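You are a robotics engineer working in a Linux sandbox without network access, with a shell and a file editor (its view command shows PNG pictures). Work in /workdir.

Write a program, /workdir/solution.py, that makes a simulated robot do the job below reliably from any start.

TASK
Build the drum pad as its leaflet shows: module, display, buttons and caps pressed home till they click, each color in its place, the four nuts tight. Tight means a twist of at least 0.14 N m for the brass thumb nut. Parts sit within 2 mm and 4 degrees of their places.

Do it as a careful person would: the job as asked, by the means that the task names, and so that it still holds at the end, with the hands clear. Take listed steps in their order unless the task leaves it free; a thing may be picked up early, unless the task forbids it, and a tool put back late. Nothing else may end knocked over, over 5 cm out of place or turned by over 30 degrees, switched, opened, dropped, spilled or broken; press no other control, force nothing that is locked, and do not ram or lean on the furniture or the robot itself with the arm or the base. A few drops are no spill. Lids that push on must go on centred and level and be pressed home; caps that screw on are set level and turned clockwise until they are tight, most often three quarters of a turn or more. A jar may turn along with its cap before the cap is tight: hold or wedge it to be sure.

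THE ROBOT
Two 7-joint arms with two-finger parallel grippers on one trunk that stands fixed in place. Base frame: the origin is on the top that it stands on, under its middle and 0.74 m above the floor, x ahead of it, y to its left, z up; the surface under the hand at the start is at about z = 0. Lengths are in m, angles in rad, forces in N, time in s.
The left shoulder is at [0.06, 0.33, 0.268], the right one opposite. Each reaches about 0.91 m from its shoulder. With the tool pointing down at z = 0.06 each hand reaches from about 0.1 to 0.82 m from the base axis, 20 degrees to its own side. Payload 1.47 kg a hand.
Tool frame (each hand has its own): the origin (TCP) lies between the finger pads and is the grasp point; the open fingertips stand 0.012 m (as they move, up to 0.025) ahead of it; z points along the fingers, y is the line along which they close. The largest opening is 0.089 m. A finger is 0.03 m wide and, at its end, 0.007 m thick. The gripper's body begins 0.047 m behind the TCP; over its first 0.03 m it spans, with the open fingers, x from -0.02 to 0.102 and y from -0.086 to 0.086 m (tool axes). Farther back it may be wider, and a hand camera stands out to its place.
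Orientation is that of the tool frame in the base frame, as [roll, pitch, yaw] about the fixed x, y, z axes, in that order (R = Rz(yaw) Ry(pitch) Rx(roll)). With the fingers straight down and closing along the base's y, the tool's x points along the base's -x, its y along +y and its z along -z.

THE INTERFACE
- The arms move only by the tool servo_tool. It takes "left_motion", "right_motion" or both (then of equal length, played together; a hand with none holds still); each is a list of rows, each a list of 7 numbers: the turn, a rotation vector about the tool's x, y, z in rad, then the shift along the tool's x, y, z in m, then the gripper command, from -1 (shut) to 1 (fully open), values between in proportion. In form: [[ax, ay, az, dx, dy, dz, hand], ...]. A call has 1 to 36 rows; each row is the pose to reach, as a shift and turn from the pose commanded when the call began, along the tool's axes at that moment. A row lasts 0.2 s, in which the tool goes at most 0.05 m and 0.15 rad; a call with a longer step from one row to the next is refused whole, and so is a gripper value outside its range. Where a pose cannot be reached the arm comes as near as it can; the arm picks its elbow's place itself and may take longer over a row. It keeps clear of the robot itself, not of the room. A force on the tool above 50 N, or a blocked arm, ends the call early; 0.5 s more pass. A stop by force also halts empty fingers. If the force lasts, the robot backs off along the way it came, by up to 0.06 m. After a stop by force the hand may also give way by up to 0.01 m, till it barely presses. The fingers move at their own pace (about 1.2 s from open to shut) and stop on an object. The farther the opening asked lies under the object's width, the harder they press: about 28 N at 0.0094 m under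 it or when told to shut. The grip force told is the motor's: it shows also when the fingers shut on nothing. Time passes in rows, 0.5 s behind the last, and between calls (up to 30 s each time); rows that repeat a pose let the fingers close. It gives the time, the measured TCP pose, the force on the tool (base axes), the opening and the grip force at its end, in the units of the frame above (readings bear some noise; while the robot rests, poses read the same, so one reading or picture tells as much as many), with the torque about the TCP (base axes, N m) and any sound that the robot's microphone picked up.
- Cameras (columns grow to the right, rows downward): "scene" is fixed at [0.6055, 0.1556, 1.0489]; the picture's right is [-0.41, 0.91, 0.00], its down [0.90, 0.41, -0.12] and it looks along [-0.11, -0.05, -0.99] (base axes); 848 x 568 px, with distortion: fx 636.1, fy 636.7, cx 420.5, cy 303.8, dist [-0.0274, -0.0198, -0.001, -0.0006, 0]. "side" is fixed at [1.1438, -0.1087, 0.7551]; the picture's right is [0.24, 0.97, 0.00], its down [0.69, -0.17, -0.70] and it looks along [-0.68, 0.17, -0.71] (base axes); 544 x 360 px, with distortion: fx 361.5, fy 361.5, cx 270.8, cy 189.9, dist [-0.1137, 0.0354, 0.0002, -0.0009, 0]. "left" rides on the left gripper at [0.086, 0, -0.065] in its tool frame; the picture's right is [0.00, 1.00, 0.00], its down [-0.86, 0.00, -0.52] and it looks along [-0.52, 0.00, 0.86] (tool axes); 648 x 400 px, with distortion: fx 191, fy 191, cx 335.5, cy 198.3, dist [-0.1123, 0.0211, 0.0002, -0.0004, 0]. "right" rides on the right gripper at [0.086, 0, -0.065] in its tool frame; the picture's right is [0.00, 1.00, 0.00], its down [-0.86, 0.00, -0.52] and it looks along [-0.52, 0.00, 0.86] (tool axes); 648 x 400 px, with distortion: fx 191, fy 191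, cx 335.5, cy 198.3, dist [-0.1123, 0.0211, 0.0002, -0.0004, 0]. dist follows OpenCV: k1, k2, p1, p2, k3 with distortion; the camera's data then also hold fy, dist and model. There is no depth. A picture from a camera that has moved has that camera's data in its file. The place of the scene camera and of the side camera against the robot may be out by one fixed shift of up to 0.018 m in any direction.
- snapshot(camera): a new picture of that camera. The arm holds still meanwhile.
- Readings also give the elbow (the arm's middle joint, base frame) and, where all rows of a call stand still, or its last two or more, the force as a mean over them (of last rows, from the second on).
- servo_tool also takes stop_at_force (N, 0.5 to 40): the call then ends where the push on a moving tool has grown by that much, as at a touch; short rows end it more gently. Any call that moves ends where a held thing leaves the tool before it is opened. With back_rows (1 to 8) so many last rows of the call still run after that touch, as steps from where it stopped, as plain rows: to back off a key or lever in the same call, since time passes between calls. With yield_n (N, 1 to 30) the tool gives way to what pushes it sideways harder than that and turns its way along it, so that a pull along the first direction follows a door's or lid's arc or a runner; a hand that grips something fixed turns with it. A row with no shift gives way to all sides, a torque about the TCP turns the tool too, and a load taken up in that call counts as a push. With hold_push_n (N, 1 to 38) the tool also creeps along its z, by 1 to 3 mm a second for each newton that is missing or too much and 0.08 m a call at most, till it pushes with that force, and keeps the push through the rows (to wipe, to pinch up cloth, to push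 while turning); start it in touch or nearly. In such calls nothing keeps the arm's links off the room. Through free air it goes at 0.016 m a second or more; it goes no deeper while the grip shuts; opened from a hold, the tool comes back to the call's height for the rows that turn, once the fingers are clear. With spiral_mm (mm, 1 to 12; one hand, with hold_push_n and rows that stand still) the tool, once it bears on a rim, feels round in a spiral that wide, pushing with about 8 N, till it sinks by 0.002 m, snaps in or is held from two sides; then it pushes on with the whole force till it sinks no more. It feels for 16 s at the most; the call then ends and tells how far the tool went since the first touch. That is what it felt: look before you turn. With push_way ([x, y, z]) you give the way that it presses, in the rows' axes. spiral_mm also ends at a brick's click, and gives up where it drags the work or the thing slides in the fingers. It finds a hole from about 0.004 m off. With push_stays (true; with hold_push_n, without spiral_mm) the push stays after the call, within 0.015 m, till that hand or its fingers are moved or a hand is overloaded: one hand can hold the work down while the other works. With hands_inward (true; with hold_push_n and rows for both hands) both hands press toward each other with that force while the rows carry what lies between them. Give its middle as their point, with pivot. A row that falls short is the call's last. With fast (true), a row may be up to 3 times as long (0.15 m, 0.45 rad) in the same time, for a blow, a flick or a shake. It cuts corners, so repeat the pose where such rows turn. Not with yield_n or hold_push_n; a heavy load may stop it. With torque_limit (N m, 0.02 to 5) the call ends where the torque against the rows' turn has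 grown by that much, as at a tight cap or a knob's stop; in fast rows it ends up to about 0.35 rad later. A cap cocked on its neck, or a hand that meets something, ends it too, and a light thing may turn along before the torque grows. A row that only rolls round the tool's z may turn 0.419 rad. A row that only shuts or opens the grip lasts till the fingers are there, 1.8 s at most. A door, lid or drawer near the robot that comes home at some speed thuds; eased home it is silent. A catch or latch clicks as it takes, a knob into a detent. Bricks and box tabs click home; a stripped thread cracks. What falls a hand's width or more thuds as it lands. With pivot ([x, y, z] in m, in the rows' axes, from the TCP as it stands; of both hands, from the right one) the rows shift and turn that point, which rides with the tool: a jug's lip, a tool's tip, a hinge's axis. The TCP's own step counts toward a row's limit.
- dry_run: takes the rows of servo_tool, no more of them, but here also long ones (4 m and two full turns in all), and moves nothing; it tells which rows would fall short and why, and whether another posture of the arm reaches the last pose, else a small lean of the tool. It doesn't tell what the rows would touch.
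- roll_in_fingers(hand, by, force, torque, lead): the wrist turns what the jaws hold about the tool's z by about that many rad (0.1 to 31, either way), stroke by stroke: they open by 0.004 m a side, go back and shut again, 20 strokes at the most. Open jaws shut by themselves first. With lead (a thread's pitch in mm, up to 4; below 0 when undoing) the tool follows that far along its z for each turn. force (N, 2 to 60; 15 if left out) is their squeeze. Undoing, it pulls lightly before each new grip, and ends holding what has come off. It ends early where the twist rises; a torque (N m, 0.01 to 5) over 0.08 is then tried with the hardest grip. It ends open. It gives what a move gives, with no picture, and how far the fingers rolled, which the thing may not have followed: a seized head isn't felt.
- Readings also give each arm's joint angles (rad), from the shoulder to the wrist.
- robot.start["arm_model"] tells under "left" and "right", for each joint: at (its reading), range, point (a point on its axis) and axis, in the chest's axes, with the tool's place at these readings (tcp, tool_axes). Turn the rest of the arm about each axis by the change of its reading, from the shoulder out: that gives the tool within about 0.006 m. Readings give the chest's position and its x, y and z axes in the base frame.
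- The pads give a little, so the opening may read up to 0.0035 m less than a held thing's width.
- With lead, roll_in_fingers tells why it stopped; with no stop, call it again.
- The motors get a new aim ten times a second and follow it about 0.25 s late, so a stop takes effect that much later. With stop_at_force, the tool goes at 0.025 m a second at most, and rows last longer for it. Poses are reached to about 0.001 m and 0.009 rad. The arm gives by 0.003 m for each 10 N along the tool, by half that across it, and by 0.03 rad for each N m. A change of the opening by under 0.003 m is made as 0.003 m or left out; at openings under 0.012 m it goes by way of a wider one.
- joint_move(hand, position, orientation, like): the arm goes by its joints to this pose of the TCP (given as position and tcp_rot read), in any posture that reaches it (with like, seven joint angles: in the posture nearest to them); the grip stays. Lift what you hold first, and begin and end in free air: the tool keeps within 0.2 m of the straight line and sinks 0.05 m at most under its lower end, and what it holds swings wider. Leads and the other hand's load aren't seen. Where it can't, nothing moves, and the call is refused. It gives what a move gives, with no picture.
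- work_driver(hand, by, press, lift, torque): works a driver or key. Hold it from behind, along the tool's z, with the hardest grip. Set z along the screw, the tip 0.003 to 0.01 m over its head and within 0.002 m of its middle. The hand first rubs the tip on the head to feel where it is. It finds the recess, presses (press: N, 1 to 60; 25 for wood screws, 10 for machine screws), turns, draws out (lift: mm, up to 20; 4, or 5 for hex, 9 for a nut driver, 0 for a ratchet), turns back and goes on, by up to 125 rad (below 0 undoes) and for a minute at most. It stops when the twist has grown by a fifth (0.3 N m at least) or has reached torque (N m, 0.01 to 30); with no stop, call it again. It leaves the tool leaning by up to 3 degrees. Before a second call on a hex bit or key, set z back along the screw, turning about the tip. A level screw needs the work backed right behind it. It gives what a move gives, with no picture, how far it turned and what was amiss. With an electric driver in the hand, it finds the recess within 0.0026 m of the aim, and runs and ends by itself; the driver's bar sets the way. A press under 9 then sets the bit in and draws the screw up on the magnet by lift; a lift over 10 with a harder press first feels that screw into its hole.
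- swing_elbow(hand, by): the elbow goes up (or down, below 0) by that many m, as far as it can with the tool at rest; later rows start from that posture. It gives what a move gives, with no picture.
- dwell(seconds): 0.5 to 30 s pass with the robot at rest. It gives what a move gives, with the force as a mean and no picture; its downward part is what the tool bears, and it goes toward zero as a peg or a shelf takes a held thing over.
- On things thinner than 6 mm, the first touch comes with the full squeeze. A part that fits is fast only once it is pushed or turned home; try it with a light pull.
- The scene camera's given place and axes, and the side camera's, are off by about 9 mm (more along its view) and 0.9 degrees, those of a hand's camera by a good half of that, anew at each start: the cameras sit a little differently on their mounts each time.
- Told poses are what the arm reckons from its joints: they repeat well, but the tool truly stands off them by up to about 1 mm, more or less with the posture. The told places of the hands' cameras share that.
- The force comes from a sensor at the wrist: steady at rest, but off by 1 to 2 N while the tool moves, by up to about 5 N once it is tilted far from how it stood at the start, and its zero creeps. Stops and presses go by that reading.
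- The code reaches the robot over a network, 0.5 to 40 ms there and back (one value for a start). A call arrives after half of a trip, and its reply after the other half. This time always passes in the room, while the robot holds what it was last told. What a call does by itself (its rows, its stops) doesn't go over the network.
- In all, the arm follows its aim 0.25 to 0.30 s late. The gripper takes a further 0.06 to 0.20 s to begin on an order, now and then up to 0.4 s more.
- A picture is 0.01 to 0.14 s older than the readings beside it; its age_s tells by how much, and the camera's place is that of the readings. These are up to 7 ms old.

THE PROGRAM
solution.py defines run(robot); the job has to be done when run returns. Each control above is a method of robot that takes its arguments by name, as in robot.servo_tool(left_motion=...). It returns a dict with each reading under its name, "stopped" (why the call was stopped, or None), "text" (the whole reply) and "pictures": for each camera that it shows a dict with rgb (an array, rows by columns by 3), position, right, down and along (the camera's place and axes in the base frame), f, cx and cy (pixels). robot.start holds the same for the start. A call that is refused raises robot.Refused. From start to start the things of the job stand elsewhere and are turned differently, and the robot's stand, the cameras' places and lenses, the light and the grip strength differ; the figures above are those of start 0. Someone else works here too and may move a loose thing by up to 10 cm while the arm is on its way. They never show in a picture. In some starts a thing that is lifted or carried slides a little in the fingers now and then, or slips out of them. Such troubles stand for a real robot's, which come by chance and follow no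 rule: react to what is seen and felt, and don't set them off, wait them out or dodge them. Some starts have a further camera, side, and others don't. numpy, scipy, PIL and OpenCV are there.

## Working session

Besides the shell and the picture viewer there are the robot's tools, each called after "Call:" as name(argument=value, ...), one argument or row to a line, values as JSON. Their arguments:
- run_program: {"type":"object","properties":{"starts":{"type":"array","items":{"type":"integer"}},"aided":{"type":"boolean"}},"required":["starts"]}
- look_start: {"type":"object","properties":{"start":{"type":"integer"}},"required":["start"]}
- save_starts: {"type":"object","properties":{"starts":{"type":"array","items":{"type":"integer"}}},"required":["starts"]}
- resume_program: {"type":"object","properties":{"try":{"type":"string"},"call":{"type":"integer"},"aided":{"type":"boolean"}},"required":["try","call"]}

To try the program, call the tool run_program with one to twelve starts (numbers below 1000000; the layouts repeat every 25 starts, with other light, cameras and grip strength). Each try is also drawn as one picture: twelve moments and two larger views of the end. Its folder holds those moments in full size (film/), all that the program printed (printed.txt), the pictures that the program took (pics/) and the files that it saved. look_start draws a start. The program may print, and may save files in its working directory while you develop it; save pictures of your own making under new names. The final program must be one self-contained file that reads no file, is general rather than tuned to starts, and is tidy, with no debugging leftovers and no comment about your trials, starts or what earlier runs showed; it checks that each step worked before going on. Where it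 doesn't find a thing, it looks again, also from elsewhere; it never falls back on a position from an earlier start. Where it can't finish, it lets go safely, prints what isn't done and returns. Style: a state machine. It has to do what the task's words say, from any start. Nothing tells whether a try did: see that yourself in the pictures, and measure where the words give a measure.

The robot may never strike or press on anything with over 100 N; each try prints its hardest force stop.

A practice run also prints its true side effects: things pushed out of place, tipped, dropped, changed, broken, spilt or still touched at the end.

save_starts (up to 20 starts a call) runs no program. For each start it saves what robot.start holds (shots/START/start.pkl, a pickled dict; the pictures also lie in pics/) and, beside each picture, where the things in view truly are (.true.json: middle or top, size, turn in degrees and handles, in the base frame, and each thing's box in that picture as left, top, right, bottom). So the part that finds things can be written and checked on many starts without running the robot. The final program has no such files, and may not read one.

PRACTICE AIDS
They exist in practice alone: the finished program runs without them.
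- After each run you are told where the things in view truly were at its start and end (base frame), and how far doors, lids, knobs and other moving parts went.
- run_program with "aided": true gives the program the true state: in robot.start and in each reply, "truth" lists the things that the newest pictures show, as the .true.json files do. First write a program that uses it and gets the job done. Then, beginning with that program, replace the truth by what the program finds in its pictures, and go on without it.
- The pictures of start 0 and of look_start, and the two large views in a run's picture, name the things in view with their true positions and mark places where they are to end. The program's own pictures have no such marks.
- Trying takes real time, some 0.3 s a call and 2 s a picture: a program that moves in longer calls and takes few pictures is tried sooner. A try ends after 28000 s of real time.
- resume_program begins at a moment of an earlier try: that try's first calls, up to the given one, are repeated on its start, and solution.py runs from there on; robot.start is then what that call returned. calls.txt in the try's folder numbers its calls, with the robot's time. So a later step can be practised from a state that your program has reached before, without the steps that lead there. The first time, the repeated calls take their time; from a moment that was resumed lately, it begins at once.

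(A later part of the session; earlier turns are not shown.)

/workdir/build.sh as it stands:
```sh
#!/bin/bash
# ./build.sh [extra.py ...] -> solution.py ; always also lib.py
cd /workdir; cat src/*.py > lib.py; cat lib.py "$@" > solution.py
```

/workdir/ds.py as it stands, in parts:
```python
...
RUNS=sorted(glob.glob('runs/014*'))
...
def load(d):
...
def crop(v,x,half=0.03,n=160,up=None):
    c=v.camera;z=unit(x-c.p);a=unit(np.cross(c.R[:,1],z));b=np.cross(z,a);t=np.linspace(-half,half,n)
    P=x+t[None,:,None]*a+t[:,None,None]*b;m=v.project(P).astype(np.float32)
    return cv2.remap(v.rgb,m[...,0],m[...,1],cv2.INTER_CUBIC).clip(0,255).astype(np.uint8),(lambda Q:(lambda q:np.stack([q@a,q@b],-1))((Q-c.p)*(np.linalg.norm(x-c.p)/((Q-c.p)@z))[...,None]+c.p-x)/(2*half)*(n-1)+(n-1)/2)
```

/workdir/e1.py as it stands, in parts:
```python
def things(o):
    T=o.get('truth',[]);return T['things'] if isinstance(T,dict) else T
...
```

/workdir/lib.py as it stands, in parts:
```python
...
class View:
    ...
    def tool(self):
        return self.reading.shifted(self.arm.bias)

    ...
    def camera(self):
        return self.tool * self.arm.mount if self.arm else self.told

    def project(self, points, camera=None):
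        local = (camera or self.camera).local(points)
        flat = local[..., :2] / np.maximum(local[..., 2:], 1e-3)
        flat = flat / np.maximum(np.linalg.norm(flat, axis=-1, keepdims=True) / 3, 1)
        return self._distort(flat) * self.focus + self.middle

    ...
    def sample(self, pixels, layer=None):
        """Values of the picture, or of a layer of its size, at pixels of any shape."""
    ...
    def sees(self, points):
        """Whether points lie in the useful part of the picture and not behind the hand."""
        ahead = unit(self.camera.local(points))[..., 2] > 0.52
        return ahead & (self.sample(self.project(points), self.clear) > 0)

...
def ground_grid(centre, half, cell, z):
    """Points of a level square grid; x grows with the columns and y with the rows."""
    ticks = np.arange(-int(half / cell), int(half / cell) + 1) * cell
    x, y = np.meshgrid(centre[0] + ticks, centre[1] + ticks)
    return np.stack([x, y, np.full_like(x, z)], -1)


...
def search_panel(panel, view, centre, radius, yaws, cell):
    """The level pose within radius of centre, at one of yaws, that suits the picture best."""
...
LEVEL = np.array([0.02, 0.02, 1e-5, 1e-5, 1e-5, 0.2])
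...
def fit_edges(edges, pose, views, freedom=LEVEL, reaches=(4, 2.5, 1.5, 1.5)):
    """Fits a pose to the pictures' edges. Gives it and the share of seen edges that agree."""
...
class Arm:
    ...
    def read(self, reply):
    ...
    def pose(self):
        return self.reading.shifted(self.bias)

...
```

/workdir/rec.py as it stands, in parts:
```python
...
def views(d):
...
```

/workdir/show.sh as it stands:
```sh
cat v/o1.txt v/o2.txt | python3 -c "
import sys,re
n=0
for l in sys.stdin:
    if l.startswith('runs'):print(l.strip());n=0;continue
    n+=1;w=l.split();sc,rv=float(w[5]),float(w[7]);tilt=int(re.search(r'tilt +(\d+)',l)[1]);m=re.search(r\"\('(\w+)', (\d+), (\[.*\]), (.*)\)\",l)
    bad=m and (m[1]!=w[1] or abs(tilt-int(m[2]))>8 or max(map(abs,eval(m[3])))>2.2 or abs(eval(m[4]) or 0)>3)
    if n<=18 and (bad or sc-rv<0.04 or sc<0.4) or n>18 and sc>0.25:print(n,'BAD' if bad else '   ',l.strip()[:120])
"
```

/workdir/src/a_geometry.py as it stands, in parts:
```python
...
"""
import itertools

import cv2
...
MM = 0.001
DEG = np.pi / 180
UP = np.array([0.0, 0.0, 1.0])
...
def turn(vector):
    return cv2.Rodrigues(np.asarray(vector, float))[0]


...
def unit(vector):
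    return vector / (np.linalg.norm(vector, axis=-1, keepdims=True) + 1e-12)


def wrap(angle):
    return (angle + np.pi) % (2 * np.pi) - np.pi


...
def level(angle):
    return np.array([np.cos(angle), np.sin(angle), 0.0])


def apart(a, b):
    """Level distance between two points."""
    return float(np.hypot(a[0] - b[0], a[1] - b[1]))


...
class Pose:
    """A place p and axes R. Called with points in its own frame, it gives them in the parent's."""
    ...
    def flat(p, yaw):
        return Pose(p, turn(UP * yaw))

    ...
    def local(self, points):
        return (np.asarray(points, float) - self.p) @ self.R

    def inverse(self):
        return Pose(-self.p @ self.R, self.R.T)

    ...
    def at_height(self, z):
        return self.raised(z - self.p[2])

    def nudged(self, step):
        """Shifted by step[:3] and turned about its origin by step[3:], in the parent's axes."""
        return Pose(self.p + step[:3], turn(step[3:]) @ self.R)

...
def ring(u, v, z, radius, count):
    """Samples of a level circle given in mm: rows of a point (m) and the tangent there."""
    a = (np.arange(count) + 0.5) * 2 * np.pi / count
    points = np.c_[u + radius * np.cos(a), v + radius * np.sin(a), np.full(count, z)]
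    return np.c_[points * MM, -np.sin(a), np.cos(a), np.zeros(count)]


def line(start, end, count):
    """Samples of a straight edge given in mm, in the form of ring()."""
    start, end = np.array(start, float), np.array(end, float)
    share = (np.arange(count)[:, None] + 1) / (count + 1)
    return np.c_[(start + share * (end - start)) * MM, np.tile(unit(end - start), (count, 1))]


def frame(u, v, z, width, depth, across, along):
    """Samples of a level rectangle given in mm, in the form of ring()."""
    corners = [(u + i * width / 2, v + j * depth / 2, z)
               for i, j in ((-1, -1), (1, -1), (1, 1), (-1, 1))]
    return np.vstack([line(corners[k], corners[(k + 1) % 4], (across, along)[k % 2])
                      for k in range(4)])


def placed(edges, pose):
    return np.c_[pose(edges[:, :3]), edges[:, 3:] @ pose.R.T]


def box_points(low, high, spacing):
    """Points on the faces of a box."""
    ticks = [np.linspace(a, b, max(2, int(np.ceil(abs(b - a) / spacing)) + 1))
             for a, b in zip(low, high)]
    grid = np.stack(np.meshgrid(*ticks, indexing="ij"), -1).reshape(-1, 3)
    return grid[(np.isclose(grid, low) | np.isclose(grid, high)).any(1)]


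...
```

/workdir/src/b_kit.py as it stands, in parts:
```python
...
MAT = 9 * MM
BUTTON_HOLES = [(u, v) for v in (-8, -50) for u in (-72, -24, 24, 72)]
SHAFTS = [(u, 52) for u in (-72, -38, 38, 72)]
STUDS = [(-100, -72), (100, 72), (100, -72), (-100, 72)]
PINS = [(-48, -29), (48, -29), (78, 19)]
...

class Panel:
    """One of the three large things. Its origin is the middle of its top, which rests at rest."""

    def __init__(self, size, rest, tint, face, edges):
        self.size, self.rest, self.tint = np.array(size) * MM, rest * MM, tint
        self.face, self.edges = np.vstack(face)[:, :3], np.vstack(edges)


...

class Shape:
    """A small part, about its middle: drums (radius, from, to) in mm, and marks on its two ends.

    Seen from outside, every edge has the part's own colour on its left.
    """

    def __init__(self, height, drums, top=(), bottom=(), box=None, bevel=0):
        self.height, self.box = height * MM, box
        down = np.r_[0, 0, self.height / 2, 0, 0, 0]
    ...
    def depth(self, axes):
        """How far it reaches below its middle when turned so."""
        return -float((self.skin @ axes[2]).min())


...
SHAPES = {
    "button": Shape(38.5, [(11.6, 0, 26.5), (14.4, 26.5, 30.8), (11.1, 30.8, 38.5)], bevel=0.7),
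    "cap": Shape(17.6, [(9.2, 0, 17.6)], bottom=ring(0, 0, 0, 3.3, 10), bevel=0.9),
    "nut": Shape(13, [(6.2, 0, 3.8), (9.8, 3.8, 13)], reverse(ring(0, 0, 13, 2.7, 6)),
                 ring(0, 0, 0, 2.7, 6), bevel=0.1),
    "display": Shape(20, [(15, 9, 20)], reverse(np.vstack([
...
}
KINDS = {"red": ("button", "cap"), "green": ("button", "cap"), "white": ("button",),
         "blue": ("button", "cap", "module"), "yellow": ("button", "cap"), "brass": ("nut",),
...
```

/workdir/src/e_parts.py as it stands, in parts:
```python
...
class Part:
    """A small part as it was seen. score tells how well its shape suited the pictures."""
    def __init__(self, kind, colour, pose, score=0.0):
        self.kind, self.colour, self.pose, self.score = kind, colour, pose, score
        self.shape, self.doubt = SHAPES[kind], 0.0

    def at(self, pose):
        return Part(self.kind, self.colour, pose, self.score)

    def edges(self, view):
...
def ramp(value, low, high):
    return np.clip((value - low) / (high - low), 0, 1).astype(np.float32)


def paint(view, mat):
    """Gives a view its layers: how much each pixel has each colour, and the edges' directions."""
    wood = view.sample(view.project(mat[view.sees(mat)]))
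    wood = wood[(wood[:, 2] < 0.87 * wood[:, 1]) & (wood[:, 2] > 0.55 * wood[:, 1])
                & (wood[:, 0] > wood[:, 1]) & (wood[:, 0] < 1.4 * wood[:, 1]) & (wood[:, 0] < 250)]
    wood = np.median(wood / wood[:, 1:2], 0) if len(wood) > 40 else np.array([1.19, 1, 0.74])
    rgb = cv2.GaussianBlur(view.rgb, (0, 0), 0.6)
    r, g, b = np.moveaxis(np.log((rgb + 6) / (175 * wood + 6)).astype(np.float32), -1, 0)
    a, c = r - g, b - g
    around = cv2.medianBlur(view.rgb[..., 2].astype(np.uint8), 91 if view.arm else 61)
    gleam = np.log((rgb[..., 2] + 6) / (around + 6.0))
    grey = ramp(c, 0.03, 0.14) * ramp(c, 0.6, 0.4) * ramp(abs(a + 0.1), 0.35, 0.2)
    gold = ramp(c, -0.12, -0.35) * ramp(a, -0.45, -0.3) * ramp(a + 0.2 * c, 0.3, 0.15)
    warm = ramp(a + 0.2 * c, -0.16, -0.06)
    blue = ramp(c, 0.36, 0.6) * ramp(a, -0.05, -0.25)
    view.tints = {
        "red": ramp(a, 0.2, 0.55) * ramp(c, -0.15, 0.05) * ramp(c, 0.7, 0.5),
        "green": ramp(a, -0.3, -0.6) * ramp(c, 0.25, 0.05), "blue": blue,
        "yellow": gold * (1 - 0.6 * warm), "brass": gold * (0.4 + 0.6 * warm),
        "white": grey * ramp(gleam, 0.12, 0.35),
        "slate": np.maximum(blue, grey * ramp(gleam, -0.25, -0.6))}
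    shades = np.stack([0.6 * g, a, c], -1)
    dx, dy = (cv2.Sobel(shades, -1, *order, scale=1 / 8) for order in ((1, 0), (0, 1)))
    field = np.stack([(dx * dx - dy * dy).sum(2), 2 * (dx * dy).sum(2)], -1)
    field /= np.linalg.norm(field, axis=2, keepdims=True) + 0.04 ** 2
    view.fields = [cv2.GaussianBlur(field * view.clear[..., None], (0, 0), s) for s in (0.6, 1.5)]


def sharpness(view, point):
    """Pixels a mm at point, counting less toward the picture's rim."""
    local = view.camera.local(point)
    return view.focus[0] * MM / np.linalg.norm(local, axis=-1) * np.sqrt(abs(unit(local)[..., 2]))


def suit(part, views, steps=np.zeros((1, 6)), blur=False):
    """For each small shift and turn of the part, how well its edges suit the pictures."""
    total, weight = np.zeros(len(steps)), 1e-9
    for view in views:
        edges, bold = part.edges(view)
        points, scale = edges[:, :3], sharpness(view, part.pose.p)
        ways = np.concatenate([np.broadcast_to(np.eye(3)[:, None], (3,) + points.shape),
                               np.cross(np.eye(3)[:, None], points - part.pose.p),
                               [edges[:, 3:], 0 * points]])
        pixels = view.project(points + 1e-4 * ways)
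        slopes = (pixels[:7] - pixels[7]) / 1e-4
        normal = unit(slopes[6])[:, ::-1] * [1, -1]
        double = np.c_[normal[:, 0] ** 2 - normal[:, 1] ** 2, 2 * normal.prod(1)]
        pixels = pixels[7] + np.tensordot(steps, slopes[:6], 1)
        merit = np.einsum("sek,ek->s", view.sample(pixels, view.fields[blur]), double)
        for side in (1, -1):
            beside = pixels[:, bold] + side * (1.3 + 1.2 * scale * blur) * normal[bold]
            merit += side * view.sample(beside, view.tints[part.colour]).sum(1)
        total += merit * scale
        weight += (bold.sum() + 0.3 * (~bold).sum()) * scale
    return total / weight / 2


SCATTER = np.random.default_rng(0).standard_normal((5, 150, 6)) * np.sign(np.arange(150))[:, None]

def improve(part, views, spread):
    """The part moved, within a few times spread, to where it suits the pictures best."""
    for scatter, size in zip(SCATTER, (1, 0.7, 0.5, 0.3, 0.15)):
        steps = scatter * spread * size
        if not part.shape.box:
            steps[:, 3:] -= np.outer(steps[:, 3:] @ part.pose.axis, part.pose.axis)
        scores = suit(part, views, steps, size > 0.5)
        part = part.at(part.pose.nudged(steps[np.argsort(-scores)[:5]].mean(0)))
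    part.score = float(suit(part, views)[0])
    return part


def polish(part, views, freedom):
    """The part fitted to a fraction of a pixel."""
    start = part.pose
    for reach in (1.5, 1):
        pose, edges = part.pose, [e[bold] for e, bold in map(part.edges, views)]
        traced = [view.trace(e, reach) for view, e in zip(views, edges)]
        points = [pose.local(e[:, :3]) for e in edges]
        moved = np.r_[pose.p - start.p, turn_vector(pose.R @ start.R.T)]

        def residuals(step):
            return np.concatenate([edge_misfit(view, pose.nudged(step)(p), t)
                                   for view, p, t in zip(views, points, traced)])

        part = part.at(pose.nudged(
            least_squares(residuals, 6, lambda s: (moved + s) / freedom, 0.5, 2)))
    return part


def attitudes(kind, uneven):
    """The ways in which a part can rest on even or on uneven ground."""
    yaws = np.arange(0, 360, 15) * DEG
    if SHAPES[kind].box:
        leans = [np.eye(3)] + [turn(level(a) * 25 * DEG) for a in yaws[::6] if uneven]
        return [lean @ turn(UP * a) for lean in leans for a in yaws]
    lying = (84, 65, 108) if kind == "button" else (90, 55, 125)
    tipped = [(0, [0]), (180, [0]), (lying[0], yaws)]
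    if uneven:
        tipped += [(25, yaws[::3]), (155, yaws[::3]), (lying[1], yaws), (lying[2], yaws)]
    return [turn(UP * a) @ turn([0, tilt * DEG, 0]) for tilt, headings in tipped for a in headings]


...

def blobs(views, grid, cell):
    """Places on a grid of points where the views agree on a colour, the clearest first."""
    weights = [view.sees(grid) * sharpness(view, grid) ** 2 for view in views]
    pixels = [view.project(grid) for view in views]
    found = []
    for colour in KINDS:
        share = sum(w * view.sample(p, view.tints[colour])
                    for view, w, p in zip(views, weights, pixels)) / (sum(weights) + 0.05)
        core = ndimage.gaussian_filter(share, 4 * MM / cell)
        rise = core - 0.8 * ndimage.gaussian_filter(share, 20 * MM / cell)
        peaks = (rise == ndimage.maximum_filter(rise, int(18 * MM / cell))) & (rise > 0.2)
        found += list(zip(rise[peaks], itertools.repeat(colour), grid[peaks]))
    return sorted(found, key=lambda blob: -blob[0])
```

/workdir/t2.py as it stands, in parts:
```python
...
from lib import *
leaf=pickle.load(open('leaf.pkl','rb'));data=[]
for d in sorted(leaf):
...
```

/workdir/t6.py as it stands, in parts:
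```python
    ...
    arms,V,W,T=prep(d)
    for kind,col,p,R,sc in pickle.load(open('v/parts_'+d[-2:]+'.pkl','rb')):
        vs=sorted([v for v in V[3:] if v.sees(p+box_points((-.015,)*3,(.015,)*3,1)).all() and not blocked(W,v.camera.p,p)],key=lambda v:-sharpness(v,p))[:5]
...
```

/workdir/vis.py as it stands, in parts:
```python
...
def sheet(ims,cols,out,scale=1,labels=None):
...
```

View /workdir/v/a.png

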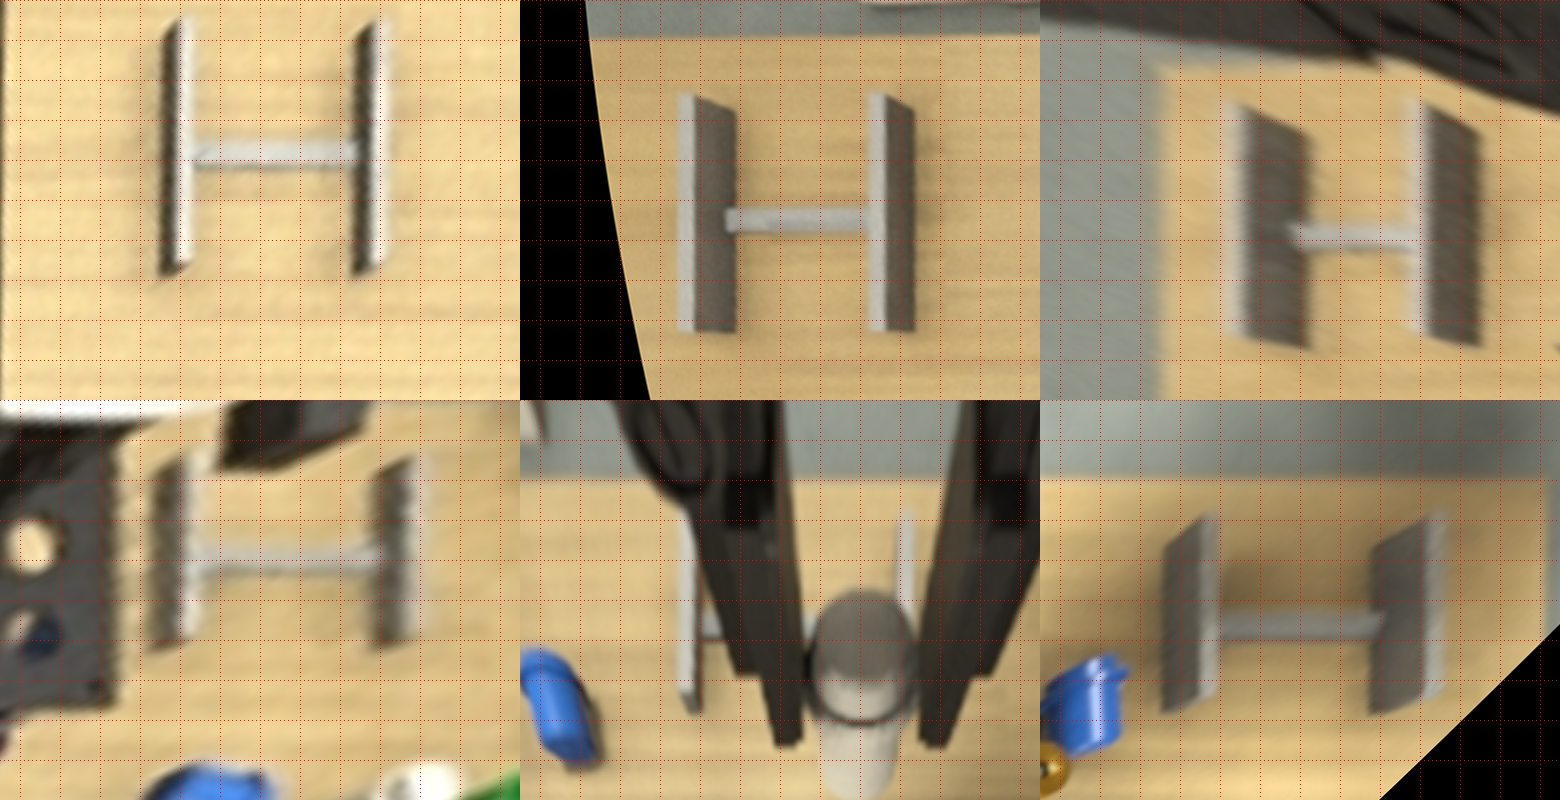

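```bash
cd /workdir
python3 - <<'E'
s=open('src/b_kit.py').read()
a=s.index('class Panel:');b=s.index('class Shape:')
s=s[:a]+'''def block(u, v, width, depth, low, high):
    """A box given in mm, as its lowest and its highest corner."""
    return np.array([(u - width / 2, v - depth / 2, low), (u + width / 2, v + depth / 2, high)]) * MM


def riser(spacing, length):
    return [block(side * spacing, 0, 10, length, 0, 23) for side in (-1, 1)] + [
        block(0, 0, 2 * spacing, 14, 0, 16)]


class Panel:
    """One of the three large things. Its origin is the middle of its top, which rests at rest."""

    def __init__(self, size, rest, tint, face, edges, blocks, stand=()):
        self.size, self.rest, self.tint = np.array(size) * MM, rest * MM, tint
        self.face, self.edges = np.vstack(face)[:, :3], np.vstack(edges)
        self.blocks, self.stand = blocks, stand

    def covers(self, pose, points, margin=0.0):
        return (np.abs(pose.local(points)[..., :2]) < self.size / 2 + margin).all(-1)


PANELS = {
    "case": Panel(
        (220, 164), 49, is_purple, [frame(0, 0, 0, 195, 140, 6, 5)],
        [frame(0, 0, 0, 219.7, 163.6, 18, 14), frame(0, 0, 0, 212.1, 156, 14, 10),
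         frame(0, 0, -30.6, 148.9, 99.4, 14, 10)] + [ring(u, v, -28, 4.6, 8) for u, v in PINS],
        [block(0, 0, 220, 164, -40, -31)] + [block(u, v, 6, 6, -40, 15) for u, v in STUDS]
        + [block(u, v, 11, 11, -40, 0) for u, v in STUDS]
        + [block(u, 0, 4, 164, -40, 0) for u in (-108, 108)]
        + [block(0, v, 220, 4, -40, 0) for v in (-80, 80)]),
    "board": Panel(
        (180, 132), 25, is_green, [frame(0, 0, 0, 165, 70, 6, 3), frame(0, -10, 0, 90, 40, 3, 1)],
        [frame(0, 0, 0, 179.4, 131.4, 16, 12)] + [ring(u, v, 0, 2.5, 6) for u, v in PINS]
        + [frame(u + side, v, 0, 6.6, 10.6, 1, 2) for u, v in BUTTON_HOLES for side in (-5, 5)],
        [block(0, 0, 180, 132, -2, 0), block(0, 19, 20, 20, 0, 16), block(-54, 19, 36, 8, 0, 9),
         block(0, 52, 20, 8, 0, 11.6)] + [block(u, v, 13, 13, 0, 8) for u, v in SHAFTS]
        + [block(u, v, 6, 6, 0, 42) for u, v in SHAFTS], riser(55, 96)),
    "plate": Panel(
        (220, 164), 27, is_charcoal, [frame(0, 0, 0, 195, 150, 6, 5), frame(0, 0, 0, 100, 55, 4, 0)],
        [frame(0, 0, 0, 219.6, 163.6, 16, 12), ring(0, 52, 0, 16.6, 20)]
        + [ring(u, v, 0, 12.1, 14) for u, v in BUTTON_HOLES]
        + [ring(u, v, 0, 4.7, 6) for u, v in SHAFTS],
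        [block(0, 0, 220, 164, -4, 0)], riser(48, 122)),
}
MAT_BLOCK = block(0, -36.5, 856, 307, 0, 9)
MAT_EDGES = frame(0, -36.5, 9, 856, 307, 60, 20)
LEAFLET = np.array([(-211, 0, 2), (211, 0, 2), (211, 146, 268), (-211, 146, 268)])
LEAFLET_EDGES = np.vstack([line(LEAFLET[k - 1], LEAFLET[k], 20) for k in range(4)])
LEAFLET_BLOCKS = [block(0, 146, 422, 292 * (1 - k / 14), 0, 268 * (k + 1) / 14) for k in range(14)]


'''+s[b:]
s=s.replace('''KINDS = {"red"''','''STOCK = {("button", "red"): 2, ("button", "blue"): 2, ("button", "white"): 2, ("nut", "brass"): 4}
KINDS = {"red"''')
open('src/b_kit.py','w').write(s)

s=open('src/e_parts.py').read()
s=s.replace('''    wood = view.sample(view.project(mat[view.sees(mat)]))
''','''    pixels = view.project(mat[view.sees(mat)])
    over_mat = np.zeros_like(view.clear)
    over_mat[tuple(pixels.T[::-1].astype(int))] = 1
    over_mat = cv2.morphologyEx(over_mat, cv2.MORPH_CLOSE, np.ones((11, 11)))
    wood = view.sample(pixels)
''')
s=s.replace("grey = ramp(c, 0.03, 0.14)","grey = ramp(c, 0.04, 0.13)")
s=s.replace('"white": grey * ramp(gleam, 0.12, 0.35),','"white": grey * ramp(gleam + 0.5 * over_mat, 0.1, 0.33),')
s=s.replace("np.stack([0.6 * g, a, c], -1)","np.stack([0.5 * g, a, 1.3 * c], -1)").replace("+ 0.04 ** 2","+ 0.028 ** 2")
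s=s.replace('''        total += merit * scale
''','''        middle = (pixels[:, bold] + pixels.mean(1, keepdims=True)) / 2
        merit += 0.5 * (view.sample(middle, view.tints[part.colour]) - 0.7).sum(1)
        total += merit * scale
''')
a=s.index('def improve(');b=s.index('def polish(')
s=s[:a]+'''def moved_skin(part, steps):
    reach = part.shape.skin[::3] @ part.pose.R.T
    return part.pose.p + steps[:, None, :3] + reach + np.cross(steps[:, None, 3:], reach)


def unrest(part, ground, steps):
    """For each step, by how much the part would sink into the ground or lack support."""
    points = moved_skin(part, steps)
    sunk = (ground.widened(-1)(points) - points[..., 2]).max(1)
    gaps = points[..., 2] - ground.widened(2)(points)
    sides = [(points[0] - part.pose.p) @ level(a * 60 * DEG) > 2 * MM for a in range(6)]
    hanging = np.max([gaps[:, side].min(1) for side in sides], 0)
    return np.maximum(sunk - 0.8 * MM, 0) + np.maximum(hanging - MM, 0)


def improve(part, views, spread, ground=None):
    """The part moved, within a few times spread, to where it suits the pictures best."""
    def merit(steps, blur):
        scores = suit(part, views, steps, blur)
        return scores - 40 * unrest(part, ground, steps) if ground else scores

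    for scatter, size in zip(SCATTER, (1, 0.7, 0.5, 0.3, 0.15)):
        steps = scatter * spread * size
        if not part.shape.box:
            steps[:, 3:] -= np.outer(steps[:, 3:] @ part.pose.axis, part.pose.axis)
        part = part.at(part.pose.nudged(steps[np.argsort(-merit(steps, size > 0.5))[:5]].mean(0)))
    part.score = float(merit(np.zeros((1, 6)), False)[0])
    return part


'''+s[b:]
a=s.index('def attitudes(');b=s.index('def blobs(')
s=s[:a]+'''def attitudes(kind, askew):
    """The ways in which a part can rest on even ground, or askew against a step."""
    yaws = np.arange(0, 360, 15) * DEG
    if SHAPES[kind].box:
        leans = [turn(level(a) * 25 * DEG) for a in yaws[::4]] if askew else [np.eye(3)]
        return [lean @ turn(UP * a) for lean in leans for a in yaws]
    lying = (84, 65, 108) if kind == "button" else (90, 55, 125)
    tipped = ([(25, yaws[::3]), (155, yaws[::3]), (lying[1], yaws), (lying[2], yaws)] if askew
              else [(0, [0]), (180, [0]), (lying[0], yaws)])
    return [turn(UP * a) @ turn([0, tilt * DEG, 0]) for tilt, headings in tipped for a in headings]


def alike(a, b, angle=40 * DEG):
    """Whether two parts are of one kind and turned much the same way."""
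    axes = slice(0 if a.shape.box else 2, 3)
    return a.kind == b.kind and (a.pose.R * b.pose.R).sum(0)[axes].min() > np.cos(angle)


EVEN = np.array([1.2 * MM, 1.2 * MM, 1e-5, 1e-4, 1e-4, 0.1])
ASKEW = np.array([1.2 * MM, 1.2 * MM, 1.2 * MM, 0.12, 0.12, 0.12])


def match(kind, colour, point, ground, views):
    """The likeliest poses near point for such a part at rest on the ground."""
    shape = SHAPES[kind]
    size = np.abs(shape.skin).max()
    ticks = np.arange(-8, 9) * 2 * MM
    shifts = np.array([(x, y, 0, 0, 0, 0) for x in ticks for y in ticks
                       if np.hypot(x, y) < 0.6 * size + 2 * MM])
    levels = np.unique(ground(point + ring(0, 0, 0, size / MM + 6, 16)[:, :3]))
    fits = []
    for askew in (False, True)[:len(levels)]:
        rough = []
        for axes in attitudes(kind, askew):
            part = Part(kind, colour, Pose(point, axes).at_height(shape.depth(axes)))
            points = moved_skin(part, shifts)
            rises = np.maximum((ground.widened(-1)(points) - points[..., 2]).max(1), levels[0])
            if not askew:
                rises = levels[np.abs(rises[:, None] - levels).argmin(1)]
            steps = shifts + np.outer(rises, [0, 0, 1, 0, 0, 0])
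            scores = suit(part, views[:3], steps, True)
            rough.append(Part(kind, colour, part.pose.nudged(steps[scores.argmax()]), scores.max()))
        starts = []
        for part in sorted(rough, key=lambda part: -part.score):
            if len(starts) < 4 and part.score > 0.2 and not any(alike(part, s) for s in starts):
                starts.append(part)
        for part in starts:
            fit = improve(part, views, ASKEW if askew else EVEN, ground)
            fit.score, fit.askew = fit.score - 0.025 * askew, askew
            fits.append(fit)
    return fits


'''+s[b:]
s=s.replace("        self.shape, self.doubt = SHAPES[kind], 0.0\n","        self.shape, self.askew, self.lead = SHAPES[kind], False, 0.0\n")
s=s.replace("        return Part(self.kind, self.colour, pose, self.score)\n","        moved = copy.copy(self)\n        moved.pose = pose\n        return moved\n")
s+='''def identify(colour, point, ground, views):
    """The part of that colour near point, with its lead over the next best guess, or None."""
    fits = [fit for kind in KINDS[colour] for fit in match(kind, colour, point, ground, views)]
    if not fits:
        return None
    best = max(fits, key=lambda fit: fit.score)
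    best.lead = best.score - max([fit.score for fit in fits if not alike(fit, best)], default=0)
    return polish(best, views, ASKEW if best.askew else EVEN)


'''
open('src/e_parts.py','w').write(s)
s=open('src/a_geometry.py').read().replace("import itertools\n","import copy\nimport itertools\n");open('src/a_geometry.py','w').write(s)
E
cat > src/f_bench.py <<'E'
# ------------------------------------------------------------------------------------------------
# What stands on the table
# ------------------------------------------------------------------------------------------------

class Relief:
    """Heights above the table, in cells of 1 mm around the mat. Called with points, it gives them."""

    CORNER = np.array([-0.7, -0.35])

    def __init__(self, mat, heights=None):
        self.mat, self.wider = mat, {}
        self.heights = np.zeros((900, 1400), np.uint16) if heights is None else heights

    def cells(self, points):
        cells = (self.mat.local(points)[..., :2] - self.CORNER) / MM + 0.5
        return np.clip(cells, 0, np.array(self.heights.shape[::-1]) - 1).astype(np.int32)

    def __call__(self, points):
        cells = self.cells(points)
        return self.heights[cells[..., 1], cells[..., 0]] * (0.1 * MM)

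    def with_blocks(self, blocks):
        """With these boxes on it, each given with the pose of its frame."""
        heights = self.heights.copy()
        corners = [pose(box_points(*box, 1)) for pose, box in blocks]
        for points in sorted(corners, key=lambda points: points[:, 2].max()):
            cv2.fillConvexPoly(heights, cv2.convexHull(self.cells(points)),
                               round(points[:, 2].max() / (0.1 * MM)))
        return Relief(self.mat, np.maximum(heights, self.heights))

    def with_parts(self, parts):
        heights = self.heights.copy()
        for part in parts:
            skin = part.skin
            np.maximum.at(heights, tuple(self.cells(skin).T[::-1]),
                          np.maximum(skin[:, 2] / (0.1 * MM), 0).astype(np.uint16))
        return Relief(self.mat, heights)

    def widened(self, by):
        """With everything wider on all sides by so many mm, or narrower."""
        if by not in self.wider:
            disc = cv2.getStructuringElement(cv2.MORPH_ELLIPSE, (2 * abs(by) + 1,) * 2)
            change = cv2.dilate if by > 0 else cv2.erode
            self.wider[by] = Relief(self.mat, change(self.heights, disc))
        return self.wider[by]


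def search_kit(scene):
    """Rough poses of the three panels from the scene camera."""
    case = search_panel(PANELS["case"], scene, (0.45, 0), 0.35, np.arange(0, 180, 4) * DEG, 4 * MM)
    if case.R[:2, 1] @ case.p[:2] > 0:
        case = Pose.flat(case.p, case.yaw + np.pi)
    yaws = case.yaw + np.array([-4, 0, 4, 176, 180, 184]) * DEG
    return {"case": case, **{name: search_panel(PANELS[name], scene, case.p, 0.42, yaws, 3 * MM)
                             for name in ("board", "plate")}}


def align_scene(scene, rough, panels):
    """Corrects the scene camera's place so that it shows the panels where they were measured."""
    case = panels["case"]
    edges = np.vstack([placed(PANELS[name].edges, case.inverse() * panels[name]) for name in panels])
    true, seen = (np.array([poses[name].p @ [1, 1j, 0] for name in panels])
                  for poses in (panels, rough))
    twist = np.angle(np.vdot(true - true.mean(), seen - seen.mean()))
    shown, _ = fit_edges(edges, Pose.flat(rough["case"].p, case.yaw + twist), [scene],
                         np.array([0.03] * 5 + [0.1]), (8, 6, 4, 3, 2, 1.5, 1.5))
    scene.told = case * shown.inverse() * scene.told


def search_leaflet(scene, case):
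    """The pose of the leaflet's foot. It stands behind the case and is whiter than what's around."""
    points = LEAFLET_EDGES[:, :3]
    inward = unit(points.mean(0) - points) * 9 * MM
    u, v = np.meshgrid(np.arange(-0.25, 0.25, 0.006), np.arange(0.12, 0.3, 0.004))
    feet = case.at_height(0)(np.c_[u.ravel(), v.ravel(), np.zeros(u.size)])
    white, best = scene.rgb.min(2), []
    for angle in np.arange(-30, 31, 1.5) * DEG:
        axes = turn(UP * (case.yaw + angle))
        inner, outer = (scene.project(feet[:, None] + (points + k * inward) @ axes.T) for k in (1, -1))
        seen = scene.sample(inner, scene.clear) & scene.sample(outer, scene.clear)
        scores = (np.clip(scene.sample(inner, white) - scene.sample(outer, white), -40, 50) * seen).sum(1)
        best.append((scores.max(), Pose(feet[scores.argmax()], axes)))
    return fit_edges(LEAFLET_EDGES, max(best, key=lambda b: b[0])[1], [scene], LEVEL, (4, 3, 2))[0]


class Bench:
    """The mat, the leaflet, the panels, the loose parts and the parts that are fitted."""

    def __init__(self, panels, leaflet):
        self.panels, self.leaflet = dict(panels), leaflet
        self.mat = panels["case"].at_height(0)
        self.stands = [(panels[name].at_height(0), box) for name in panels for box in PANELS[name].stand]
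        self.loose, self.fitted, self.mounted = [], [], {}
        self.update()

    @property
    def case(self):
        return self.panels["case"]

    def update(self):
        """Brings the ground up to date with the panels."""
        for name, place in self.mounted.items():
            self.panels[name] = self.case * place
        blocks = [(pose, box) for name, pose in self.panels.items() for box in PANELS[name].blocks]
        self.ground = Relief(self.mat).with_blocks(
            [(self.mat, MAT_BLOCK)] + self.stands + blocks + [(self.leaflet, b) for b in LEAFLET_BLOCKS])

    def obstacles(self, but=None):
        fitted = [part.at(self.case * part.pose) for part in self.fitted]
        return self.ground.with_parts([part for part in self.loose if part is not but] + fitted)

    def paint(self, view):
        (u0, v0, _), (u1, v1, z) = MAT_BLOCK + np.array([[4, 4, 0], [-4, -4, 0]]) * MM
        paint(view, self.mat(np.mgrid[u0:u1:3 * MM, v0:v1:3 * MM, z:z:1j].reshape(3, -1).T))
        return view

    def showing(self, views, point):
        """Those of the views that show point and what is around it, the sharpest first."""
        around = point + box_points((-0.01, -0.01, 0), (0.01, 0.01, 0.008), 1)
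        shown = []
        for view in views:
            ray = point + np.arange(0.012, 0.3, 0.002)[:, None] * unit(view.camera.p - point)
            if view.sees(around).mean() > 0.7 and (self.ground(ray) < ray[:, 2] + 3 * MM).all():
                shown.append(view)
        return sorted(shown, key=lambda view: -sharpness(view, point))[:5]

    def find_parts(self, views, centre, radius, lost=None):
        """The loose parts within radius of centre. One of the colour lost may also lie on a panel."""
        grid = ground_grid(centre, radius + 0.03, 3 * MM, 0)
        grid[..., 2] = self.ground.widened(-4)(grid) + 9 * MM
        found = [part.at(self.case * part.pose) for part in self.fitted]
        for _, colour, point in blobs(views, grid, 3 * MM):
            u, v, _ = self.mat.local(point)
            taken = any(part.colour == colour and np.linalg.norm(part.skin - point, axis=1).min() < 0.009
                        for part in found)
            built_on = self.ground(point) > MAT + MM or any(
                PANELS[name].covers(pose, point, 4 * MM) for name, pose in self.panels.items())
            if (taken or apart(point, centre) > radius or abs(u) > 0.58 or not -0.235 < v < 0.24
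                    or point[2] > 0.075 or (built_on and colour != lost)):
                continue
            shown = self.showing(views, point)
            part = identify(colour, point, self.ground, shown) if len(shown) > 1 else None
            if part and part.score > 0.27:
                found.append(part)
        kept = found[:len(self.fitted)]
        for part in sorted(found[len(kept):], key=lambda part: -part.score):
            if all(np.linalg.norm(part.pose.p - other.pose.p) > 0.016 for other in kept):
                kept.append(part)
        return kept[len(self.fitted):]


E
./build.sh; cat > t5.py <<'E'
from ds import *
import time
def prep(d):
    arms,V,W,T=load(d);c='v/leaf_'+d[-2:]+'.pkl'
    if not os.path.exists(c):L=search_leaflet(V[0],W['case']);pickle.dump((L.p,L.R),open(c,'wb'))
    B=Bench(W,Pose(*pickle.load(open(c,'rb'))))
    for v in V:B.paint(v)
    return arms,V,B,T
def report(p,T,B):
    t=min(T,key=lambda t:apart(t['centre'],p.pose.p));e=(p.pose.p-t['centre'])/MM
    print('  %-6s %-7s ask %d sc %.2f rival %.2f tilt %3d'%(p.colour,p.kind,p.askew,p.score,p.score-p.lead,p.pose.tilt/DEG),(t['name'].split()[-1],t['tilt'],e.round(1).tolist(),round(wrap(p.pose.yaw-t['yaw']*DEG)/DEG) if p.shape.box else '') if np.linalg.norm(e)<15 else (B.mat.local(p.pose.p)/MM).round())
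def pic(p,v):
    im,pr=crop(v,p.pose.p,0.03);im=im.copy()
    for q in pr(p.edges(v)[0][:,:3]):cv2.circle(im,tuple(q.round().astype(int)),1,(255,0,255),-1)
    cv2.putText(im,'%s %.2f %.2f %d'%(p.kind[:3],p.score,p.lead,p.pose.tilt/DEG),(2,12),0,.45,(255,0,255));return im
if __name__=='__main__':
  for d in RUNS[int(sys.argv[1]):int(sys.argv[2])]:
    arms,V,B,T=prep(d);t0=time.time();vs=[V[0]]+[v for v in V[3:] if v.w>0.085]
    K=B.find_parts(vs,B.case.p,0.55);m=fit_edges(MAT_EDGES,B.mat,vs[:1])
    print(d,len(K),'%.1fs'%(time.time()-t0),'mat',(B.mat.local(m[0].p)/MM).round(1),round(m[1],2),'leaf',((B.leaflet.p-pickle.load(open('leaf.pkl','rb'))[d][0])/MM).round())
    for p in K:report(p,T,B)
    pickle.dump([(p.kind,p.colour,p.pose.p,p.pose.R,p.score) for p in K],open('v/parts_'+d[-2:]+'.pkl','wb'))
E
export OMP_NUM_THREADS=1 OPENBLAS_NUM_THREADS=1; (python3 t5.py 0 6 > v/o1.txt &  python3 t5.py 6 12 > v/o2.txt; wait); bash show.sh
```

```text
runs/014_start25 18 30.0s mat [-0.6  1.3  0. ] 0.87 leaf [-0.  0. -0.]
15 BAD yellow button  ask 1 sc 0.54 rival 0.51 tilt 156 ('button', 113, [3.0, 1.3, 4.8], '')
18     slate  display ask 0 sc 0.41 rival 0.39 tilt   0 ('display', 0, [0.4, -0.6, -0.0], -2)
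runs/014_start27 18 30.9s mat [-0.7  0.8  0. ] 0.68 leaf [-0. -1. -0.]
4     green  cap     ask 0 sc 0.81 rival 0.81 tilt  89 [ -24. -209.    9.]
15     brass  nut     ask 0 sc 0.64 rival 0.61 tilt 179 ('nut', 180, [-0.4, -0.4, -0.5], '')
17 BAD slate  display ask 1 sc 0.53 rival 0.48 tilt  25 ('display', 24, [-0.6, -0.6, -0.3], 4)
18 BAD white  button  ask 0 sc 0.36 rival 0.33 tilt  84 ('button', 0, [-5.4, 5.9, -5.5], '')
runs/014_start29 18 27.3s mat [0.9 0.9 0. ] 0.79 leaf [-1. -1. -0.]
9     red    cap     ask 1 sc 0.72 rival 0.71 tilt  80 [-114. -205.   10.]
14     yellow cap     ask 0 sc 0.65 rival 0.64 tilt  89 [-341. -209.    9.]
runs/014_start30 18 24.6s mat [-1.  -1.2 -0. ] 0.66 leaf [0. 1. 0.]
17     slate  display ask 0 sc 0.48 rival 0.46 tilt   0 ('display', 0, [0.1, 0.7, -0.0], 3)
runs/014_start31 18 23.5s mat [-1.1 -0.3  0. ] 0.46 leaf [-2.  0. -0.]
9     yellow cap     ask 0 sc 0.67 rival 0.65 tilt   0 [-338. -209.    9.]
17     slate  display ask 0 sc 0.47 rival 0.45 tilt   0 ('display', 0, [0.4, -0.7, 0.0], -2)
runs/014_start34 18 24.2s mat [-0.8  1.4  0. ] 0.72 leaf [ 1.  0. -0.]
9     red    cap     ask 0 sc 0.74 rival 0.71 tilt  89 [ -63. -199.    9.]
18     slate  display ask 0 sc 0.41 rival 0.38 tilt   0 ('display', 0, [0.2, 1.1, -0.0], 3)
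runs/014_start35 18 27.5s mat [0.5 1.8 0. ] 0.92 leaf [ -0. -11.  -0.]
18     slate  display ask 0 sc 0.35 rival 0.33 tilt   0 ('display', 0, [-1.1, -0.3, -0.0], 3)
runs/014_start36 18 29.3s mat [-0.9  0.9  0. ] 0.57 leaf [ 0. -0. -0.]
6     red    cap     ask 0 sc 0.74 rival 0.73 tilt  90 [ -93. -206.    9.]
runs/014_start37 18 30.5s mat [-0.4  1.1  0. ] 0.72 leaf [-1.  0. -0.]
13 BAD brass  nut     ask 0 sc 0.60 rival 0.54 tilt   0 ('nut', 54, [-0.3, 1.8, -3.5], '')
17 BAD slate  display ask 0 sc 0.41 rival 0.38 tilt   0 ('display', 0, [-0.3, 2.4, -0.0], -6)
18 BAD white  button  ask 0 sc 0.33 rival 0.28 tilt  84 ('button', 106, [-0.7, 2.8, -3.5], '')
runs/014_start38 18 23.4s mat [0.5 1.1 0. ] 0.86 leaf [ 0. -1. -0.]
runs/014_start47 18 23.1s mat [-0.   1.3  0. ] 0.81 leaf [ 0.  0. -0.]
13 BAD red    button  ask 0 sc 0.64 rival 0.37 tilt  84 ('button', 84, [-4.1, 0.8, -0.5], '')
15 BAD blue   button  ask 0 sc 0.56 rival 0.36 tilt  84 ('button', 84, [-4.1, 1.4, -0.5], '')
16 BAD brass  nut     ask 1 sc 0.51 rival 0.49 tilt  14 ('nut', 90, [-1.5, -0.6, -0.3], '')
17 BAD white  button  ask 0 sc 0.48 rival 0.31 tilt  84 ('button', 84, [-3.8, 0.6, -0.5], '')
runs/014_start48 18 28.8s mat [-1.3 -0.5  0. ] 0.5 leaf [-1. -0. -0.]
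18 BAD slate  display ask 0 sc 0.48 rival 0.43 tilt   0 ('display', 0, [0.3, -1.4, -0.0], -5)/workdir/lib.py:828: RuntimeWarning: Mean of empty slice.
  middle = (pixels[:, bold] + pixels.mean(1, keepdims=True)) / 2
numpy/_core/_methods.py:136: RuntimeWarning: invalid value encountered in divide
  ret = um.true_divide(
/workdir/lib.py:828: RuntimeWarning: Mean of empty slice.
  middle = (pixels[:, bold] + pixels.mean(1, keepdims=True)) / 2
numpy/_core/_methods.py:136: RuntimeWarning: invalid value encountered in divide
  ret = um.true_divide(
```

```bash
cd /workdir; python3 - <<'E'
s=open('src/e_parts.py').read()
s=s.replace('''        edges, bold = part.edges(view)
        points, scale''','''        edges, bold = part.edges(view)
        if not bold.any():
            continue
        points, scale''')
open('src/e_parts.py','w').write(s)
E
./build.sh; cat > t8.py <<'E'
from t5 import *
ims=[]
for d in RUNS[int(sys.argv[1]):int(sys.argv[2])]:
    arms,V,B,T=prep(d);print(d);S=[Part(k,c,Pose(p,R),s) for k,c,p,R,s in pickle.load(open('v/parts_'+d[-2:]+'.pkl','rb'))]
    for a,b in zip(V[3:],V[4:]):
        if a.name!=b.name or a.w>0.06 or abs(b.tool.p[2]-0.085)>0.003 or abs(a.camera.p[2]-0.17)>0.004:continue
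        t0=time.time();K=B.find_parts([a,b],b.tool.p,0.075);dt=time.time()-t0
        for s in S:
            if apart(s.pose.p,b.tool.p)<0.06 and len(B.showing([a,b],s.pose.p))==2 and not any(apart(s.pose.p,p.pose.p)<0.01 and p.kind==s.kind and p.colour==s.colour for p in K):print('  MISS',s.kind,s.colour,round(apart(s.pose.p,b.tool.p)*1000),len(K))
            elif apart(s.pose.p,b.tool.p)<0.01 and len(B.showing([a,b],s.pose.p))<2:print('  hidden',s.kind,s.colour,len(B.showing([a],s.pose.p)),len(B.showing([b],s.pose.p)))
        for p in K:
            t=min([t for t in b.truth+T if t['size'][0]<0.08],key=lambda t:apart(t['centre'],p.pose.p)-0.006*any(t is x for x in b.truth));e=(p.pose.p-t['centre'])/MM;s=min(S,key=lambda s:apart(s.pose.p,p.pose.p))
            if np.linalg.norm(e)<15:bad=t['name'].split()[-1]!=p.kind or abs(t['tilt']-p.pose.tilt/DEG)>8 or abs(e).max()>1.8 or (p.shape.box and abs(wrap(p.pose.yaw-t['yaw']*DEG))>2.5*DEG) or (p.kind=='button' and t['tilt']>20 and not alike(p,s))
            else:bad=not alike(p,s) or p.pose.tilt>0.1
            if bad or p.lead<0.03:
                print('T' if apart(p.pose.p,b.tool.p)<0.01 else ' ','BAD' if bad else '   ',len(ims)//2,'%.1fs'%dt,end='');report(p,[t],B);ims+=[pic(p,a),pic(p,b)]
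vis.sheet(ims[:60],12,'v/c%s.png'%sys.argv[1])
E
export OMP_NUM_THREADS=1 OPENBLAS_NUM_THREADS=1; (python3 t8.py 0 6 > v/o1.txt &  python3 t8.py 6 12 > v/o2.txt; wait); cat v/o1.txt v/o2.txt | cut -c1-125; python3 -c "
import vis;vis.sheet(['v/c0.png','v/c6.png'],1,'v/a.png')"
```

```text
runs/014_start25
T BAD 0 2.1s  yellow button  ask 1 sc 0.62 rival 0.51 tilt 112 ('button', 113, [-0.3, -0.5, -1.0], '')
  BAD 1 0.6s  slate  display ask 0 sc 0.31 rival 0.30 tilt   0 ('button', 84, [-4.6, 2.7, -4.0], -4)
runs/014_start27
runs/014_start29
runs/014_start30
  BAD 2 3.9s  brass  nut     ask 0 sc 0.40 rival 0.30 tilt  89 [  63. -121.   19.]
runs/014_start31
T     3 1.4s  slate  display ask 0 sc 0.56 rival 0.53 tilt   0 ('display', 0, [0.1, -1.1, -0.0], 0)
  BAD 4 1.1s  brass  nut     ask 0 sc 0.37 rival 0.35 tilt  90 ('button', 84, [-2.6, 10.4, -4.3], '')
runs/014_start34
  BAD 5 2.0s  brass  nut     ask 0 sc 0.33 rival 0.30 tilt  89 [ 352. -208.   10.]
runs/014_start35
T BAD 0 0.6s  slate  display ask 0 sc 0.41 rival 0.36 tilt   0 ('display', 0, [-0.9, 0.6, -0.0], -3)
  BAD 1 4.3s  blue   button  ask 0 sc 0.69 rival 0.50 tilt  84 ('button', 84, [-1.9, 0.8, -0.5], '')
  BAD 2 1.1s  slate  display ask 0 sc 0.43 rival 0.42 tilt   0 ('button', 84, [-3.5, 5.6, -4.0], -11)
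  BAD 3 2.0s  red    button  ask 0 sc 0.73 rival 0.43 tilt  84 ('button', 84, [-1.9, 0.5, 0.5], '')
runs/014_start36
runs/014_start37
T BAD 4 0.4s  brass  nut     ask 0 sc 0.77 rival 0.61 tilt   0 ('nut', 0, [-1.0, 2.0, -0.5], '')
  BAD 5 0.8s  brass  nut     ask 0 sc 0.76 rival 0.56 tilt   0 ('nut', 0, [-0.8, 1.8, -0.5], '')
  BAD 6 3.0s  blue   button  ask 0 sc 0.70 rival 0.42 tilt  84 ('button', 84, [-0.2, 2.2, -0.5], '')
  BAD 7 4.4s  brass  nut     ask 0 sc 0.85 rival 0.72 tilt   0 ('nut', 0, [-1.1, 1.9, -0.5], '')
T BAD 8 4.4s  blue   button  ask 0 sc 0.78 rival 0.48 tilt  84 ('button', 84, [-0.5, 2.2, -0.5], '')
T BAD 9 2.6s  brass  nut     ask 0 sc 0.55 rival 0.54 tilt   0 ('nut', 54, [0.6, 1.6, -3.5], '')
T BAD 10 4.2s  slate  display ask 0 sc 0.55 rival 0.46 tilt   0 ('display', 0, [-0.7, 1.7, 0.0], -3)
  BAD 11 2.5s  white  button  ask 0 sc 0.44 rival 0.36 tilt   0 ('display', 0, [-2.7, -1.1, 9.2], '')
runs/014_start38
T     12 3.5s  slate  display ask 0 sc 0.54 rival 0.52 tilt   0 ('display', 0, [0.6, -0.1, -0.0], -1)
runs/014_start47
T BAD 13 1.9s  brass  nut     ask 1 sc 0.68 rival 0.66 tilt  19 ('nut', 90, [-1.0, -0.3, -1.5], '')
  BAD 14 3.3s  brass  nut     ask 0 sc 0.46 rival 0.40 tilt 179 ('nut', 90, [-1.0, 2.0, -2.5], '')
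  BAD 15 2.1s  yellow button  ask 0 sc 0.32 rival 0.28 tilt  83 ('button', 0, [-7.0, -4.8, -5.5], '')
runs/014_start48
  BAD 16 4.5s  blue   button  ask 1 sc 0.56 rival 0.55 tilt 151 ('display', 0, [2.1, 2.0, 11.1], '')
```

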